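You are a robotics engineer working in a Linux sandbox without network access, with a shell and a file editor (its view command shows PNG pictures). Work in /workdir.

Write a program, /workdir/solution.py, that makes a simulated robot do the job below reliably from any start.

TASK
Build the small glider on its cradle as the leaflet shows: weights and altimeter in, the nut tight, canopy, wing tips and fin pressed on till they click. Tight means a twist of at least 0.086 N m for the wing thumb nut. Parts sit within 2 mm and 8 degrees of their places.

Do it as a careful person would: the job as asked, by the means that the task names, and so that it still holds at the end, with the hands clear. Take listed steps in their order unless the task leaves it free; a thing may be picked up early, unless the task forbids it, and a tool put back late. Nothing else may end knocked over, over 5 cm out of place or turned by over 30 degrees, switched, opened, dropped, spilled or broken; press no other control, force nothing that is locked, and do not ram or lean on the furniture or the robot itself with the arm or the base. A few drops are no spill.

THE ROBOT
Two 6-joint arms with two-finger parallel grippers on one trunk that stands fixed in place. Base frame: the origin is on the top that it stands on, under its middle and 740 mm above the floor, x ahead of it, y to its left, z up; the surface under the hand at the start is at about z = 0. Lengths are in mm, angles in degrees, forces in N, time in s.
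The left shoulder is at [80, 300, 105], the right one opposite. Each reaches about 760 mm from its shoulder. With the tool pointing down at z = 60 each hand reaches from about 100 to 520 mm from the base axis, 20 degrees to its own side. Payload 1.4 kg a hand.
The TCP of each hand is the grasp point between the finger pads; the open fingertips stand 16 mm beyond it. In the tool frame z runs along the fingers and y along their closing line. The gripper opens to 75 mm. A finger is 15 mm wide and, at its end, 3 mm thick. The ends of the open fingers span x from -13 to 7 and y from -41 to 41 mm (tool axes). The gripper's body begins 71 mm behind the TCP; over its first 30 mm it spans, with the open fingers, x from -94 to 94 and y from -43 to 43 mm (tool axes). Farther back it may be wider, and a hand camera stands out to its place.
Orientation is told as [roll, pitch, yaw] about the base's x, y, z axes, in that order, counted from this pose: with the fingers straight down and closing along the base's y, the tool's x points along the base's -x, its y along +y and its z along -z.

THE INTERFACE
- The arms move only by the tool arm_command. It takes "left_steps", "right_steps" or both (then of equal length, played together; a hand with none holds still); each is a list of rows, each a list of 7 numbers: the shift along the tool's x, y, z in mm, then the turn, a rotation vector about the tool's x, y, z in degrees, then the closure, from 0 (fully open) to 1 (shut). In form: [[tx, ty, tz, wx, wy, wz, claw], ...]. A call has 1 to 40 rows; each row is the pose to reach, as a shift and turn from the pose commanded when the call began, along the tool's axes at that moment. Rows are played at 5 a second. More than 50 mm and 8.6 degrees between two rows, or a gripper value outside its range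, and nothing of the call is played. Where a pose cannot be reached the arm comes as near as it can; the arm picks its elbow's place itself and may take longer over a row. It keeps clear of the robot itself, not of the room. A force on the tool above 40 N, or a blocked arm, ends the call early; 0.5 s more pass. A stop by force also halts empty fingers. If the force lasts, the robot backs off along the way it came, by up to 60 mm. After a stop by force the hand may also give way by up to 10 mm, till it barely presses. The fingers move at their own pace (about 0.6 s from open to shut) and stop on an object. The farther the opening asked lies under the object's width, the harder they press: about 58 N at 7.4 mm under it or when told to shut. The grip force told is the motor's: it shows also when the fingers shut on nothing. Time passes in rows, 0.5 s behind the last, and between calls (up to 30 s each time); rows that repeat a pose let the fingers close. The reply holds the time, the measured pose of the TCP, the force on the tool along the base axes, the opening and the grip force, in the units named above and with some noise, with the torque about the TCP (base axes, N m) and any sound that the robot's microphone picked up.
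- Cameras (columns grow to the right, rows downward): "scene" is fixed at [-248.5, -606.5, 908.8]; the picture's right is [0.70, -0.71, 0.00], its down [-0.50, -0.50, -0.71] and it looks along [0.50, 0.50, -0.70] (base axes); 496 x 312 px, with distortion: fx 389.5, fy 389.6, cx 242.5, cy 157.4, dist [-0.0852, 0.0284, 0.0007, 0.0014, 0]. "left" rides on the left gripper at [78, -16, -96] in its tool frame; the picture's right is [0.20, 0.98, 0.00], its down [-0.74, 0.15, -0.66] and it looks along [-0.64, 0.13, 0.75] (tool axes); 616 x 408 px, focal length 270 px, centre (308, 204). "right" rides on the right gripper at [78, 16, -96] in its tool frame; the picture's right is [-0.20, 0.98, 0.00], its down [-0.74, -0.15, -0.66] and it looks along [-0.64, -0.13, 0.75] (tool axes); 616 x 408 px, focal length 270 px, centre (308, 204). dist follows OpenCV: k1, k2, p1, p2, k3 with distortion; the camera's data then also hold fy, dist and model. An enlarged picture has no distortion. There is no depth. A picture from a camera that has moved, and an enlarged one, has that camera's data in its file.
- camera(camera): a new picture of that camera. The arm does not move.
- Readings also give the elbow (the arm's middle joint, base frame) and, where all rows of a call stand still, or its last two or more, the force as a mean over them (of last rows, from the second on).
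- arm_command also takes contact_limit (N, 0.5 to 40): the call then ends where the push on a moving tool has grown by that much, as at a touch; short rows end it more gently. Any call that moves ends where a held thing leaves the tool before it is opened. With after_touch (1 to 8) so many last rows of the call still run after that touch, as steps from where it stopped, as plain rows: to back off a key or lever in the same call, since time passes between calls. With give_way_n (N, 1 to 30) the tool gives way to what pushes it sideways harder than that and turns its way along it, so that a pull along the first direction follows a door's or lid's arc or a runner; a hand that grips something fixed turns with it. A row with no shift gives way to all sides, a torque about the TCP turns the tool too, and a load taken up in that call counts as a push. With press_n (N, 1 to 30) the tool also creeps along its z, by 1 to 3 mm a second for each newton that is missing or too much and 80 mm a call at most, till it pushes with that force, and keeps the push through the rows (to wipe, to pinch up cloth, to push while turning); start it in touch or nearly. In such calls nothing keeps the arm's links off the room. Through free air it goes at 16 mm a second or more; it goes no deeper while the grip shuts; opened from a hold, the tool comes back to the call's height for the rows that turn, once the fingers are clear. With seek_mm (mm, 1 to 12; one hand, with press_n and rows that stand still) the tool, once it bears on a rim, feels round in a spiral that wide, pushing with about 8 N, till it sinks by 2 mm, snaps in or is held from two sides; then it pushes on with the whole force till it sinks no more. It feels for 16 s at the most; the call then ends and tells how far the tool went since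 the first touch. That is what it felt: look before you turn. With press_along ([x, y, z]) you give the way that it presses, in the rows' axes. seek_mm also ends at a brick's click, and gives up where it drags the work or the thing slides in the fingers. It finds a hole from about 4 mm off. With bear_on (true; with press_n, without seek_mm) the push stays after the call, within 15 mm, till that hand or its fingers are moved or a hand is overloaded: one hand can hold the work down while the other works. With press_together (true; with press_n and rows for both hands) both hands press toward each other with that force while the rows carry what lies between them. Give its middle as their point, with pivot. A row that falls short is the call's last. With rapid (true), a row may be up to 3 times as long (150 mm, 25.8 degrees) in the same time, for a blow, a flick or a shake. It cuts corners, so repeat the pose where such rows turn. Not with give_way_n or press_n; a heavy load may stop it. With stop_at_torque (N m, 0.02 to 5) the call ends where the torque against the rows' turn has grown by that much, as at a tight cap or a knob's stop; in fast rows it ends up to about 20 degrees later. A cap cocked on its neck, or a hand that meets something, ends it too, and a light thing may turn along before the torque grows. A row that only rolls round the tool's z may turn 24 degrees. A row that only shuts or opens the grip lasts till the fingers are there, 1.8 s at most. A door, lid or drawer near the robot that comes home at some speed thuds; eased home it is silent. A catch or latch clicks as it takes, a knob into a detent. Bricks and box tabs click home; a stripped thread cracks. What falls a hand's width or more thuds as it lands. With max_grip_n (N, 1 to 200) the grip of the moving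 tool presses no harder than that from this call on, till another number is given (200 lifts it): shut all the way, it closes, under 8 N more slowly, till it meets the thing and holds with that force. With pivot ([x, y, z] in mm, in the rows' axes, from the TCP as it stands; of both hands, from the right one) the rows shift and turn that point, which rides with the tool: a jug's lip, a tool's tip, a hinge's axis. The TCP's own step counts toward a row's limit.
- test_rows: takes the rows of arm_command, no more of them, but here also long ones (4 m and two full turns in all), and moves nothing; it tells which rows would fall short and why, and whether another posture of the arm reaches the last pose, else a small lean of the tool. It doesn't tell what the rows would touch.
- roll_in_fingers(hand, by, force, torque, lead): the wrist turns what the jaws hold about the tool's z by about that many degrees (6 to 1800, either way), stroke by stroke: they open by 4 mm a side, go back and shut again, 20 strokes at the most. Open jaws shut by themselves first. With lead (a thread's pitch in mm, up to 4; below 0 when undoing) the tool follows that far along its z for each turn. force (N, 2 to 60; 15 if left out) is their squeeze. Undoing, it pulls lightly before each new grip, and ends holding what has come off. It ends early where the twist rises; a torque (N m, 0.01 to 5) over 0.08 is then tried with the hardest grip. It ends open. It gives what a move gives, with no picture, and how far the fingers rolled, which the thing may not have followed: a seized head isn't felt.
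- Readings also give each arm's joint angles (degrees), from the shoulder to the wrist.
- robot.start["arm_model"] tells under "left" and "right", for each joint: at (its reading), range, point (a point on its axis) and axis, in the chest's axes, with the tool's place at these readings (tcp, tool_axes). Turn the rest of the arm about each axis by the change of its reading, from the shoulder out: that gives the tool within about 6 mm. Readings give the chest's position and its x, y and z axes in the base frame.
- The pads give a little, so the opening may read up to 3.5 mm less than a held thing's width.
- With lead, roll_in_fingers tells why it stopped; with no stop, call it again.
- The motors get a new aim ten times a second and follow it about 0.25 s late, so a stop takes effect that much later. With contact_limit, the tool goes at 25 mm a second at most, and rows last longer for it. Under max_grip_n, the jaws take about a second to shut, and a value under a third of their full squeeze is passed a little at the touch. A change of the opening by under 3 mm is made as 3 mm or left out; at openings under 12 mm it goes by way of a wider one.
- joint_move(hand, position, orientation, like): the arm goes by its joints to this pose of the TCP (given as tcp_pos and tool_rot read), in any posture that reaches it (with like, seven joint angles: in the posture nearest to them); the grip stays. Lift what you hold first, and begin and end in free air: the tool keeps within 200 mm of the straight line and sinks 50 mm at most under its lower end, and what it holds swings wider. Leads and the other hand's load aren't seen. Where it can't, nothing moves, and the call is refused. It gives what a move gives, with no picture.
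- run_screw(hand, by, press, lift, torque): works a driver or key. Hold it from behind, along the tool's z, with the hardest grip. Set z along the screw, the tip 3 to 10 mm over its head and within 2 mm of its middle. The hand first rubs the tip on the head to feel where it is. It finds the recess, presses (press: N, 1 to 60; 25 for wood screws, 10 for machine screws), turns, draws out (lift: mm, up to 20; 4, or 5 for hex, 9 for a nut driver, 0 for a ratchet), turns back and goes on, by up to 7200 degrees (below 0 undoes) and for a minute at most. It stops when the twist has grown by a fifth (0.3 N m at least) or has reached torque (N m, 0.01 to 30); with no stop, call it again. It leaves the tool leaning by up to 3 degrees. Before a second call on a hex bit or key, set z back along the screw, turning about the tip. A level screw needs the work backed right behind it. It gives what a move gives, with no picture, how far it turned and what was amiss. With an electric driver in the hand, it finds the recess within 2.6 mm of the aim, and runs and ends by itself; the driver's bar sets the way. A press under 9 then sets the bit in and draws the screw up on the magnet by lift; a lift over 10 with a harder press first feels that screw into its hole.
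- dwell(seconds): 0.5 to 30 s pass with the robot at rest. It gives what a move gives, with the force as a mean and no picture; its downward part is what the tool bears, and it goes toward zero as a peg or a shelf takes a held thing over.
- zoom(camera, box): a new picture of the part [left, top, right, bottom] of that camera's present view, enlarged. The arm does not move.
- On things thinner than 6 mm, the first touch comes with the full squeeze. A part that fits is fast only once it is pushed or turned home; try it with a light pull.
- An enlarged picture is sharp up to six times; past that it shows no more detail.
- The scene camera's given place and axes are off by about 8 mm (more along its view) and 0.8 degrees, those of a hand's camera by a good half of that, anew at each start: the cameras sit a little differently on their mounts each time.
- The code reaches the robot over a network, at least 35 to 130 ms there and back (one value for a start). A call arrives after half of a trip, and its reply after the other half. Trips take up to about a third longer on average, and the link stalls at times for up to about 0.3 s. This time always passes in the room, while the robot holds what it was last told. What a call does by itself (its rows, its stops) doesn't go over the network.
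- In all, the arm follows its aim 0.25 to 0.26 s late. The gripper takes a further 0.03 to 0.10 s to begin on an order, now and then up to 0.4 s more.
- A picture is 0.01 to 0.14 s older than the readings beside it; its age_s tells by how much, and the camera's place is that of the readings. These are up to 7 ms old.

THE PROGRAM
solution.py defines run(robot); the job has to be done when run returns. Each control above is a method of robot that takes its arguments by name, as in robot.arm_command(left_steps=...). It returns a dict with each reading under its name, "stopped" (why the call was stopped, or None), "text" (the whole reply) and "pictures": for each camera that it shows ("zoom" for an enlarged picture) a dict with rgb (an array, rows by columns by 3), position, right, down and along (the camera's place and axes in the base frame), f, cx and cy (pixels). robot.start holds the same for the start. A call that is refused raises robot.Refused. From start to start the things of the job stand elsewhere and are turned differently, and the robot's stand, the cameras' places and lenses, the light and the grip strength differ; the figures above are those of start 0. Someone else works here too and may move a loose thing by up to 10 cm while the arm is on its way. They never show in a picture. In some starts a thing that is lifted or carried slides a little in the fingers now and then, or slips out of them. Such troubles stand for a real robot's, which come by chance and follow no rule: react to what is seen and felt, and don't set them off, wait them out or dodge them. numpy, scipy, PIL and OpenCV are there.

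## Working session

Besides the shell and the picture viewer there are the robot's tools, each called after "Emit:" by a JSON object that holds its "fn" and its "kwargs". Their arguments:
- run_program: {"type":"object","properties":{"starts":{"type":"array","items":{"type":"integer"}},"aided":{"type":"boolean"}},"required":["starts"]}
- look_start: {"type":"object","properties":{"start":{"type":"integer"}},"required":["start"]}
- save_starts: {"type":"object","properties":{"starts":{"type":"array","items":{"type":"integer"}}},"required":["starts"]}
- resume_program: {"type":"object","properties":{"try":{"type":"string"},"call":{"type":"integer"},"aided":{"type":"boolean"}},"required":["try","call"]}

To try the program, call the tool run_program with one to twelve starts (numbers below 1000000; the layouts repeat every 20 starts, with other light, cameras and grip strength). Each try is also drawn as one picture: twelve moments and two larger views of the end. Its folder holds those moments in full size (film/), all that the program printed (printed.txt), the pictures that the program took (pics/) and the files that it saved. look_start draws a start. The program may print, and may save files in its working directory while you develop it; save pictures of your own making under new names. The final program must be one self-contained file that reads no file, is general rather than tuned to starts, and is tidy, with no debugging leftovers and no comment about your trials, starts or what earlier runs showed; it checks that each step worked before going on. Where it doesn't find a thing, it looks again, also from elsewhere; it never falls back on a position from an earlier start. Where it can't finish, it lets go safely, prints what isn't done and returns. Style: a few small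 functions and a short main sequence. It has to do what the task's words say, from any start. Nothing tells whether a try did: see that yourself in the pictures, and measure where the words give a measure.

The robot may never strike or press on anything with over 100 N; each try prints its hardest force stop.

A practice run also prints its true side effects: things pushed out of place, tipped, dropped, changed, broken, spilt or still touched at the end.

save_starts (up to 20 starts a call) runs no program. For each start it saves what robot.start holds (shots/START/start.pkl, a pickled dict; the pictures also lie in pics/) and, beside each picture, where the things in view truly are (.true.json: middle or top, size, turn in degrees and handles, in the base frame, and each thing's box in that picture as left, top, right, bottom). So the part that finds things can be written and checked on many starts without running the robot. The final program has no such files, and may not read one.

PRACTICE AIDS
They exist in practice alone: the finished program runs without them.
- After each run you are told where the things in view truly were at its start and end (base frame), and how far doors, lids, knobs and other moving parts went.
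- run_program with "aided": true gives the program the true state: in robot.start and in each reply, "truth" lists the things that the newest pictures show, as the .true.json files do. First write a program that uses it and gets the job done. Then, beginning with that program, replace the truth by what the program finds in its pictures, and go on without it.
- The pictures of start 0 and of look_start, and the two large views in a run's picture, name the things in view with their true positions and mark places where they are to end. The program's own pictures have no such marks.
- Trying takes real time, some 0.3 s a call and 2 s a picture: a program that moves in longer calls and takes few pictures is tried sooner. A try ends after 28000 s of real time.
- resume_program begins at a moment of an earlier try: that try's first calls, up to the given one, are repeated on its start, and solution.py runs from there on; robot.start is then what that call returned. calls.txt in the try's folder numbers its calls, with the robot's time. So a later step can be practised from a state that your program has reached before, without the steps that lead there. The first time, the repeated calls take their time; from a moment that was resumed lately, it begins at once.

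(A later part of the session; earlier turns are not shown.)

```bash
cd /workdir && sed -n 1480,1960p solution.py
```

```text
SEARCH_POINTS = [(-150, 80), (-150, 280), (-150, -120), (40, -100), (20, -330), (60, 100), (-280, 0), (-170, -330),
                 (-300, 200), (-300, -200), (200, -250), (200, -60), (-60, 420)]


def park(bench, arm):
    q = np.array([arm.sign * 15, -15, 100, 80, 90, 0.0])
    if norm(arm.aim - q) > 1:
        travel(bench, arm, q, None if arm.held else OPEN)


def alone(bench, arm):
    """Clears the other arm out of this one's way."""
    park(bench, bench.other(arm))


def visit(bench, point, distance, bearings=(None,), but=None, details=()):
    """Looks at the point with the hand that sees it best, if it can be along one of the bearings."""
    options = [(*viewpoint(bench, arm, point, distance, bearing, but), arm)
               for arm in bench.arms for bearing in bearings if not arm.held]
    cost, q, arm = min(options, key=lambda option: option[0] + np.nan_to_num(norm(option[1] - option[2].q)) / 200)
    if np.isinf(cost):
        return None
    alone(bench, arm)
    travel(bench, arm, q, OPEN)
    return bench.look(arm, *details)


def get_ready(bench):
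    """Finds the cameras' places on the hands, the board's place before the robot, and the loose parts."""
    for arm in bench.arms:
        arm.play(arm.route(lifted(arm.q, 60)))
        for bearing in (-35, -50, -20, -5):
            arm.calibration = Calibration(np.r_[arm.base[:3, 3] - BOARD_GUESS, 0, 0, 0], BOARD_DOUBT)
            arm.jump(np.array([arm.sign * bearing, -8, 88, 82, 90, 0.0]))
            if bearing == -35:
                bench.calibrate_mount(arm)
            if bench.look(arm).sound:
                break
        else:
            raise Impasse("the board is not to be seen")
        park(bench, arm)
    middle = np.mean([arm.stand - arm.base[:3, 3] for arm in bench.arms], 0)
    bench.fixtures.append(Thing("camera mast", mast_shape(), pose(middle), STILL))
    survey(bench, [thing for thing in bench.parts if thing.pose is None])


def inspect(bench, thing):
    """Takes a close look at a loose thing from its side, to be sure how it lies. Forgets it if it is not there."""
    place, side = np.minimum(thing.middle, [np.inf, np.inf, 40]), thing.pose[:3, 1]
    bearings = [side, -side] if len(thing.twins) < 8 else [None], [X, Y], [-Y, -X], [Y], [-Y]
    for choices in bearings:
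        view = visit(bench, place, max(210, 0.8 * thing.shape.size), choices, thing)
        thing.pose = None
        if view and view.sound and bench.find(view, thing) > 0.7:
            return True
    thing.pose = thing.sighting = None
    return False


def survey(bench, wanted, *hints):
    """Searches the table for loose things, first round the hints."""
    for distance, bearings in ((290, [None]), (220, [Y, -Y])):
        for point in [*hints, *SEARCH_POINTS]:
            view = visit(bench, np.r_[point, BOARD_TOP], distance, bearings)
            spotted = [thing for thing in wanted if view and view.sound and bench.find(view, thing)]
            wanted = [thing for thing in wanted if not (thing in spotted and inspect(bench, thing))]
            if not wanted:
                return
    raise Impasse(f"the {wanted[0].name} is not to be found")


def locate(bench, thing):
    """Makes sure by a close look where the thing is, and searches for it if it is gone."""
    last, seat = thing.pose, raised(thing.goal, thing.proud)
    if last is None:
        return survey(bench, [thing])
    view = visit(bench, thing.middle, 210, but=thing, details=[detail(thing)])
    if view and not view.shows(thing) and norm((seat - last)[:2, 3]) < 15:
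        thing.pose = seat
        view = bench.look(view.arm, detail(thing))
    if not (view and view.confirms(thing)):
        thing.pose, thing.facing, thing.sighting, thing.placed = None, last[:3, 0], None, False
        if not (view and view.sound and bench.find(view, thing) and inspect(bench, thing)):
            survey(bench, [thing], last[:2, 3])


def detail(thing):
    """The part of a thing that is worth an enlarged picture."""
    return at(thing.pose, thing.shape.middle[2] * 0.7 * Z), min(thing.shape.size, 70) + 15


def sits(thing):
    """Whether a part lies on its seat, as far as it does before it is made fast."""
    off = step_between(raised(thing.goal, thing.proud), thing.pose)
    return norm(off[:2]) < 3 and off[2] < (7 if thing.button else 4)


def widest(bench, arm, thing, tool, width):
    """The opening that leaves the fingers most room between the thing and its neighbours."""
    openings = np.minimum(width + 2 * np.array([2.5, 4, 6, 9]), OPEN)
    points = [hand_points(arm, opening) for opening in openings]
    rooms = [clearance(bench.known(thing), tool[None], p, m - 3 * (p[:, 2] > 8))[0] for p, m in points]
    return openings[np.argmax(np.minimum(rooms, (openings - width) / 2) + openings / 50)]


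def reach_for(bench, arm, thing, hold):
    """Brings the open fingers from above to their pose in the thing's frame, going by the hand's camera."""
    def close_in(height, tolerance):
        if bench.look(arm, detail(thing)).lacks(thing):
            raise Setback("it is not where it was")
        hover(arm, raised(thing.pose @ hold, height), last, tolerance)

    last = min(straight(arm.joints(thing.pose @ hold)), 14)
    deeper = min(thing.deeper, abs(thing.pose[2, 3] - floor_height(thing.middle)) + 1)
    close_in(headroom(bench, arm, thing.pose @ hold) - 10 - last, 2.0)
    for _ in range(3):
        close_in(-deeper, 1.0)
        above = dip(arm, raised(thing.pose @ hold, -deeper), 7) - deeper
        if above > 2.6:
            raise Setback("the fingers met something")
        if above > -3.5 - deeper / 2:
            break


def pick(bench, thing, to_seat):
    """Takes the thing with a grasp that suits its way on, checks the grip and lifts it."""
    arm, grasp, tool, relay = plan_carry(bench, thing, to_seat)
    hold = inv(thing.pose) @ tool
    bench.failures.append(tool)
    alone(bench, arm)
    opening = widest(bench, arm, thing, tool, grasp.width)
    travel(bench, arm, lifted(arm.joints(tool), headroom(bench, arm, tool) + 10), opening)
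    reach_for(bench, arm, thing, hold)
    grip(arm, 0)
    if not arm.holds(grasp.width):
        raise Setback("the fingers did not close on it")
    arm.ideal, thing.slack = inv(hold), GRIPPED
    arm.square(thing, inv(arm.tool) @ thing.pose, centred=True)
    view = bench.look(arm, detail(thing))
    arm.anchor = arm.grip = arm.mount @ inv(view.camera) @ thing.pose
    if not -4 - thing.deeper < (inv(arm.grip) - hold)[2, 3] < 2.8:
        thing.slack = LYING
        raise Setback("it is gripped at the wrong height")
    arm.held, arm.width, arm.origin, arm.relay, thing.slack = thing, grasp.width, thing.pose, relay, HELD
    bench.failures.pop()
    bench.sounds.clear()
    rise(arm, 30)


def let_go(bench, arm, slack):
    thing = arm.held
    relax(arm)
    thing.pose, thing.slack, arm.held = arm.tool @ arm.grip, slack, None
    grip(arm, widest(bench, arm, thing, arm.tool, arm.width))
    rise(arm, headroom(bench, arm, arm.tool))


def withdraw(bench, arm):
    """Takes the hand up and away from what it touches."""
    try:
        relax(arm)
        if not arm.held and arm.gap > 0.4:
            grip(arm, min(arm.gap + 2 * SPARE, OPEN))
        rise(arm, headroom(bench, arm, arm.tool))
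    except Setback:
        arm.play([arm.haven] * 3)


def best_twin(bench, arm, T, rise):
    """The cost of having the held thing at the pose T or one that looks the same, and the tool's pose for it."""
    cost, tools = grasp_options(bench, arm, arm.held, T, rise, [Grasp(inv(arm.grip), arm.width, 0)])
    return cost[0], tools[0]


def put_down(bench, arm):
    """Sets the held thing on the board, to be taken anew."""
    thing, place = arm.held, arm.relay
    hold = inv(place) @ raised(best_twin(bench, arm, raised(place, 3), 25)[1], -3)
    bench.failures.append(place @ hold)
    alone(bench, arm)
    travel(bench, arm, lifted(arm.joints(place @ hold), 30))
    bench.look(arm)
    hover(arm, place @ hold, min(straight(arm.q), 10), 2.0)
    if dip(arm, raised(place @ hold, -1.5), 5) > 8:
        raise Setback("it does not get down")
    bench.failures.pop()
    let_go(bench, arm, LYING * 1.5)
    thing.pose = nudged(thing.pose, step_between(thing.pose, place @ hold @ arm.grip) * [0, 0, 1, 1, 1, 0])
    thing.sighting = None
    if not bench.look(arm, detail(thing)).confirms(thing):
        raise Setback("it did not stay where it was put down")


def second_opinion(bench, arm, own_view):
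    """Lets the other hand's camera tell how far the held thing is from this hand's, which sees that poorly."""
    thing, helper = arm.held, bench.other(arm)
    x, y, _ = thing.middle - helper.stand
    if np.hypot(x, y) < 325:
        return
    if not thing.overhangs:
        outward = pose(helper.stand * [1, 1, 0]) @ turned(Z, np.degrees(np.arctan2(y, x)))
        reach = np.clip(np.hypot(x, y) - 250, 130, 330)
        travel(bench, helper, helper.joints(outward @ pose((reach, 0, 210), 150 * Y)), OPEN)
    view = bench.look(helper, ((thing.middle + thing.goal[:3, 3]) / 2, 100))
    ray, shifts = unit(thing.middle - own_view.camera[:3, 3]), np.arange(-6, 6.1, 0.4)
    poses = pose(np.outer(shifts, ray)) @ thing.pose
    own, shares = ([agreement(v.pictures[1:], v.camera, thing.shape, T, bench.blockers(v, thing))[0] for T in poses]
                   for v in (own_view, view))
    scores = np.add(own, shares) - (shifts / 15) ** 2
    best = (scores > scores.max() - 0.08) & (abs(shifts - shifts[scores.argmax()]) < 2)
    if view.sound and shares[scores.argmax()] > max(0.6, np.median(shares) + 0.2):
        arm.anchor = arm.grip = inv(arm.tool) @ pose(shifts[best].mean() * ray) @ thing.pose
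    if not thing.overhangs:
        park(bench, helper)


def choose_relay(bench, arm):
    """Decides where the held thing is to be put down; where it came from, if the hand has room there."""
    places = [arm.origin, *relay_places(bench, arm.held, 2)]
    costs = [best_twin(bench, arm, raised(place, 3), 25)[0] - 4 * (place is arm.origin) for place in places]
    arm.relay = places[np.argmin(costs)]


def way_of_seating(bench, arm):
    """The held thing's pose on its way in, as the arm can best manage it, in the frame of its seat."""
    thing, spare = arm.held, arm.held.drop + 2
    options = [(*best_twin(bench, arm, raised(thing.tilted(tilt), spare), thing.entry - spare + 12), tilt)
               for tilt in thing.tilts]
    cost, tool, _ = min(options, key=lambda option: option[0] + option[2] / 4)
    if cost > 12:
        choose_relay(bench, arm)
        raise Setback("it cannot be placed as it is held")
    return inv(raised(thing.goal, spare)) @ tool @ arm.grip


def insert(bench, arm):
    """Lowers the held thing into its hole or onto its pins, and presses it if it has to click."""
    thing, twin = arm.held, way_of_seating(bench, arm)

    def target(shift, height):
        return pose(shift + height * Z) @ thing.goal @ twin @ inv(arm.grip)

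    def point():
        return arm.grip @ inv(twin)

    def look():
        return bench.look(arm, (raised(thing.goal, thing.entry)[:3, 3], detail(thing)[1] + 10))

    alone(bench, arm)
    travel(bench, arm, lifted(arm.joints(target(0, thing.entry)), 22))
    if thing.overhangs:
        steady(bench, bench.other(arm))
    for attempt, offset in enumerate([0 * X, 0 * X, Y, -Y, X, -X]):
        if attempt == 1:
            second_opinion(bench, arm, look())
        for tolerance in (1.0, 0.6, 0.7, 0.8):
            look()
            if hover(arm, target(offset + thing.aside * X, thing.entry), 7, tolerance, point()):
                break
        dip(arm, target(offset + thing.aside * X, thing.entry - 3), 6, point())
        sink(arm, target(offset, thing.drop + bool(thing.button)), 7, point())
        look()
        off = step_between(thing.goal, arm.tool @ point())
        centred = norm(off[:2]) < 3.5
        if centred and thing.button and off[2] < 6:
            press(arm, point()[:3, 3], 6, 21)
        if arm.clicked or (centred and off[2] < thing.drop + 3.3 + 0.75 * thing.deeper):
            return
        relax(arm)
        rise(arm, thing.entry - off[2] + 14)
    choose_relay(bench, arm)
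    raise Setback("it does not go in")


def fingertip_pose(arm, spot, least_lean):
    """The most upright pose that has the fingertips on the spot, leaning away from the arm's base; and its merit."""
    x, y, _ = spot - arm.stand
    leans = np.arange(least_lean, 55, 5)
    tools = pose(spot) @ turned(Z, np.degrees(np.arctan2(y, x))) @ turned(Y, 180 - leans) @ pose((-5, 0, -16))
    merits = np.minimum(arm.room(raised(tools, 25)), 10) - leans / 50
    return tools[merits.argmax()], merits.max()


def come_down(bench, arm, tool):
    """Lowers the shut fingers from close above till they bear."""
    hover(arm, tool, 8, 1.5)
    dip(arm, tool, 7)


def steady(bench, arm):
    """Bears down on the wing, so that the nose stays down while the tail is pressed."""
    tool = fingertip_pose(arm, at(bench.wing.pose, (-10, 75 * arm.sign, 7.45)), 30)[0]
    travel(bench, arm, lifted(arm.joints(tool), 25), 0)
    bench.look(arm)
    come_down(bench, arm, tool)
    press(arm, FINGERTIP, 12, 12)


def push_home(bench, thing):
    """Presses a part that sits loosely on its seat with the shut fingers."""
    def button():
        return at(thing.pose, thing.button)

    arm = max(bench.arms, key=lambda arm: fingertip_pose(arm, button(), 10)[1])
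    alone(bench, arm)
    travel(bench, arm, lifted(arm.joints(fingertip_pose(arm, button(), 10)[0]), 25), 0)
    if thing.overhangs:
        steady(bench, bench.other(arm))
    bench.look(arm, detail(thing))
    come_down(bench, arm, fingertip_pose(arm, button(), 10)[0])
    press(arm, FINGERTIP, 9, 33)
    withdraw(bench, arm)
    if thing.overhangs:
        withdraw(bench, bench.other(arm))
    bench.look(arm, detail(thing))
    if not arm.clicked:
        thing.placed = False
        raise Setback("it does not click")


def best_stroke(bench, nut):
    """The arm that can turn the nut farthest in one go, and the tool's poses on that way in the nut's frame."""
    yaws, options = np.arange(360, -360, -7.5), []
    for arm, lean in itertools.product(bench.arms, range(-30, 31, 5)):
        tools = turned(Z, yaws) @ pose(5 * Z, 180 * Y) @ turned(Y, lean) @ pose((0.6, 0, -16))
        usable = arm.room(nut.goal @ tools) > 6
        usable &= clearance(bench.known(nut), nut.goal @ tools, *hand_points(arm, 40)) > 1
        ends = np.flatnonzero(~np.r_[False, usable, False])
        k = np.diff(ends).argmax()
        options.append((np.diff(ends)[k] - (lean / 10) ** 2, arm, tools[ends[k]:ends[k + 1] - 1]))
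    return max(options, key=lambda option: option[0])[1:]


def twist(arm):
    """The torque against tightening in N m, friction included: the mean of the reading and of the last joint's lag."""
    return (arm.reply[arm.side + "_moment"][2] + (arm.aim - arm.q)[5] * STIFFNESS[5] / 1000) / 2


def tighten(bench, nut):
    """Screws the nut down stroke by stroke, in short steps once it is near its seat, till it resists firmly."""
    arm, stroke = best_stroke(bench, nut)
    axis, idle = pose(nut.goal[:3, 3] * [1, 1, 0]), [0.075]
    alone(bench, arm)
    travel(bench, arm, lifted(arm.joints(raised(axis, nut.pose[2, 3]) @ stroke[0]), 25), 40)
    bench.look(arm)
    hover(arm, raised(axis, nut.pose[2, 3]) @ stroke[0], 12, 2)
    for _ in range(int(4000 / 7.5 / len(stroke))):
        if not bench.look(arm, detail(nut)).shows(nut):
            raise Setback("it has left the bolt")
        level = nut.pose[2, 3] - nut.goal[2, 3]
        hover(arm, raised(axis, nut.pose[2, 3]) @ stroke[0], 0, 1.6)
        grip(arm, 0, 35)
        tools = raised(axis, (arm.tool @ inv(stroke[0]))[2, 3]) @ stroke
        for piece in np.array_split(tools[1:], 1 if level > 2.2 else (len(tools) - 1) // 3):
            glide(arm, piece, 5)
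            tight = twist(arm) > np.median(idle) + 0.14
            if tight:
                break
            idle.append(twist(arm))
        glide(arm, piece[[-1, -1]])
        grip(arm, 40)
        if tight and level < 2.5:
            return rise(arm, 30)
        glide(arm, raised(axis, nut.pose[2, 3] + 1) @ stroke[::-1])
    raise Setback("it does not get tight")


# ----------------------------------------------------------------------------------------------------------- the job

def mount(bench, arm):
    """Sets the held part on its seat and lets go."""
    thing = arm.held
    insert(bench, arm)
    let_go(bench, arm, SEATED)
    thing.pose, thing.placed = raised(thing.goal, thing.proud), True
    if thing.overhangs:
        withdraw(bench, bench.other(arm))
    if not bench.look(arm, detail(thing)).shows(thing) and not arm.clicked:
        locate(bench, thing)


def finish(bench, thing):
    """Checks that a placed part sits on its seat, and makes it fast."""
    if not (thing.button and bench.arms[0].clicked):
        if not sits(thing):
            thing.placed = False
            raise Setback("it does not sit in its place")
        if thing.button:
            push_home(bench, thing)
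        elif thing is bench.nut:
            tighten(bench, thing)
    thing.pose, thing.slack, thing.done = thing.goal, MOUNTED, True


def recover(bench, thing):
    """Frees the hands after a setback, and finds out where the part is now."""
    held = bench.holder(thing)
    for arm in bench.arms:
        if arm.held and (arm.clicked or not arm.holds(arm.width)):
            thing.pose, thing.slack, thing.placed, arm.held = arm.tool @ arm.grip, SEATED, arm.clicked, None
        if arm.tool[2, 3] < 150:
            withdraw(bench, arm)
    for arm in sorted(bench.arms, key=lambda arm: arm.held is not None):
        if not arm.held:
            park(bench, arm)
        with suppress(bench.robot.Refused):
            arm.jump(arm.aim)
        arm.lead = np.zeros(6)
    if not bench.holder(thing):
        locate(bench, thing)
        thing.placed |= bool(held) and sits(thing)
    elif bench.holder(thing).relay is not None:
        choose_relay(bench, bench.holder(thing))


def advance(bench, thing, to_seat):
    """Takes the next step with a part."""
    arm = bench.holder(thing)
    if thing.placed:
        finish(bench, thing)
    elif not thing.found:
        locate(bench, thing)
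    elif not arm:
        pick(bench, thing, to_seat)
    elif arm.relay is None:
        mount(bench, arm)
    else:
        put_down(bench, arm)


def pursue(bench, thing, reached, to_seat=True):
    """Works on a part till the aim is reached, and takes the work up again after setbacks."""
    upset, setbacks = False, 0
    for _ in range(40):
        if reached():
            return
        try:
            if upset:
                recover(bench, thing)
            upset = False
            advance(bench, thing, to_seat)
        except (Setback, bench.robot.Refused) as trouble:
            print(f"{thing.name}: {trouble}")
            upset, setbacks = True, setbacks + 1
            if setbacks > 7:
                break
    raise Impasse(f"giving up on the {thing.name}")


def clear_of_wing(bench, thing):
    """Whether a loose thing can still be grasped once the wing is on."""
    above = apply(inv(bench.wing.goal), thing.middle[None] + 60 * Z)
    return not bench.holder(thing) and bench.wing.shape.distance(above, 60)[0] > 40


def leave(bench):
    """Puts down what is still held, and takes the hands away."""
    for arm in bench.arms:
        try:
            if arm.held:
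                withdraw(bench, arm)
                choose_relay(bench, arm)
                put_down(bench, arm)
            park(bench, arm)
        except (Setback, bench.robot.Refused) as trouble:
            print(f"{arm.side} hand: {trouble}")


def run(robot):
    bench = Bench(robot)
    try:
        get_ready(bench)
        for thing in bench.parts:
            if thing is bench.wing:
                pursue(bench, bench.nut, lambda: clear_of_wing(bench, bench.nut), to_seat=False)
            pursue(bench, thing, lambda: thing.done)
    except (Impasse, Setback, robot.Refused) as trouble:
        print(trouble)
    leave(bench)
    missing = [thing.name for thing in bench.parts if not thing.done]
    print("Not done: " + ", ".join(missing) if missing else "The glider is built.")
```

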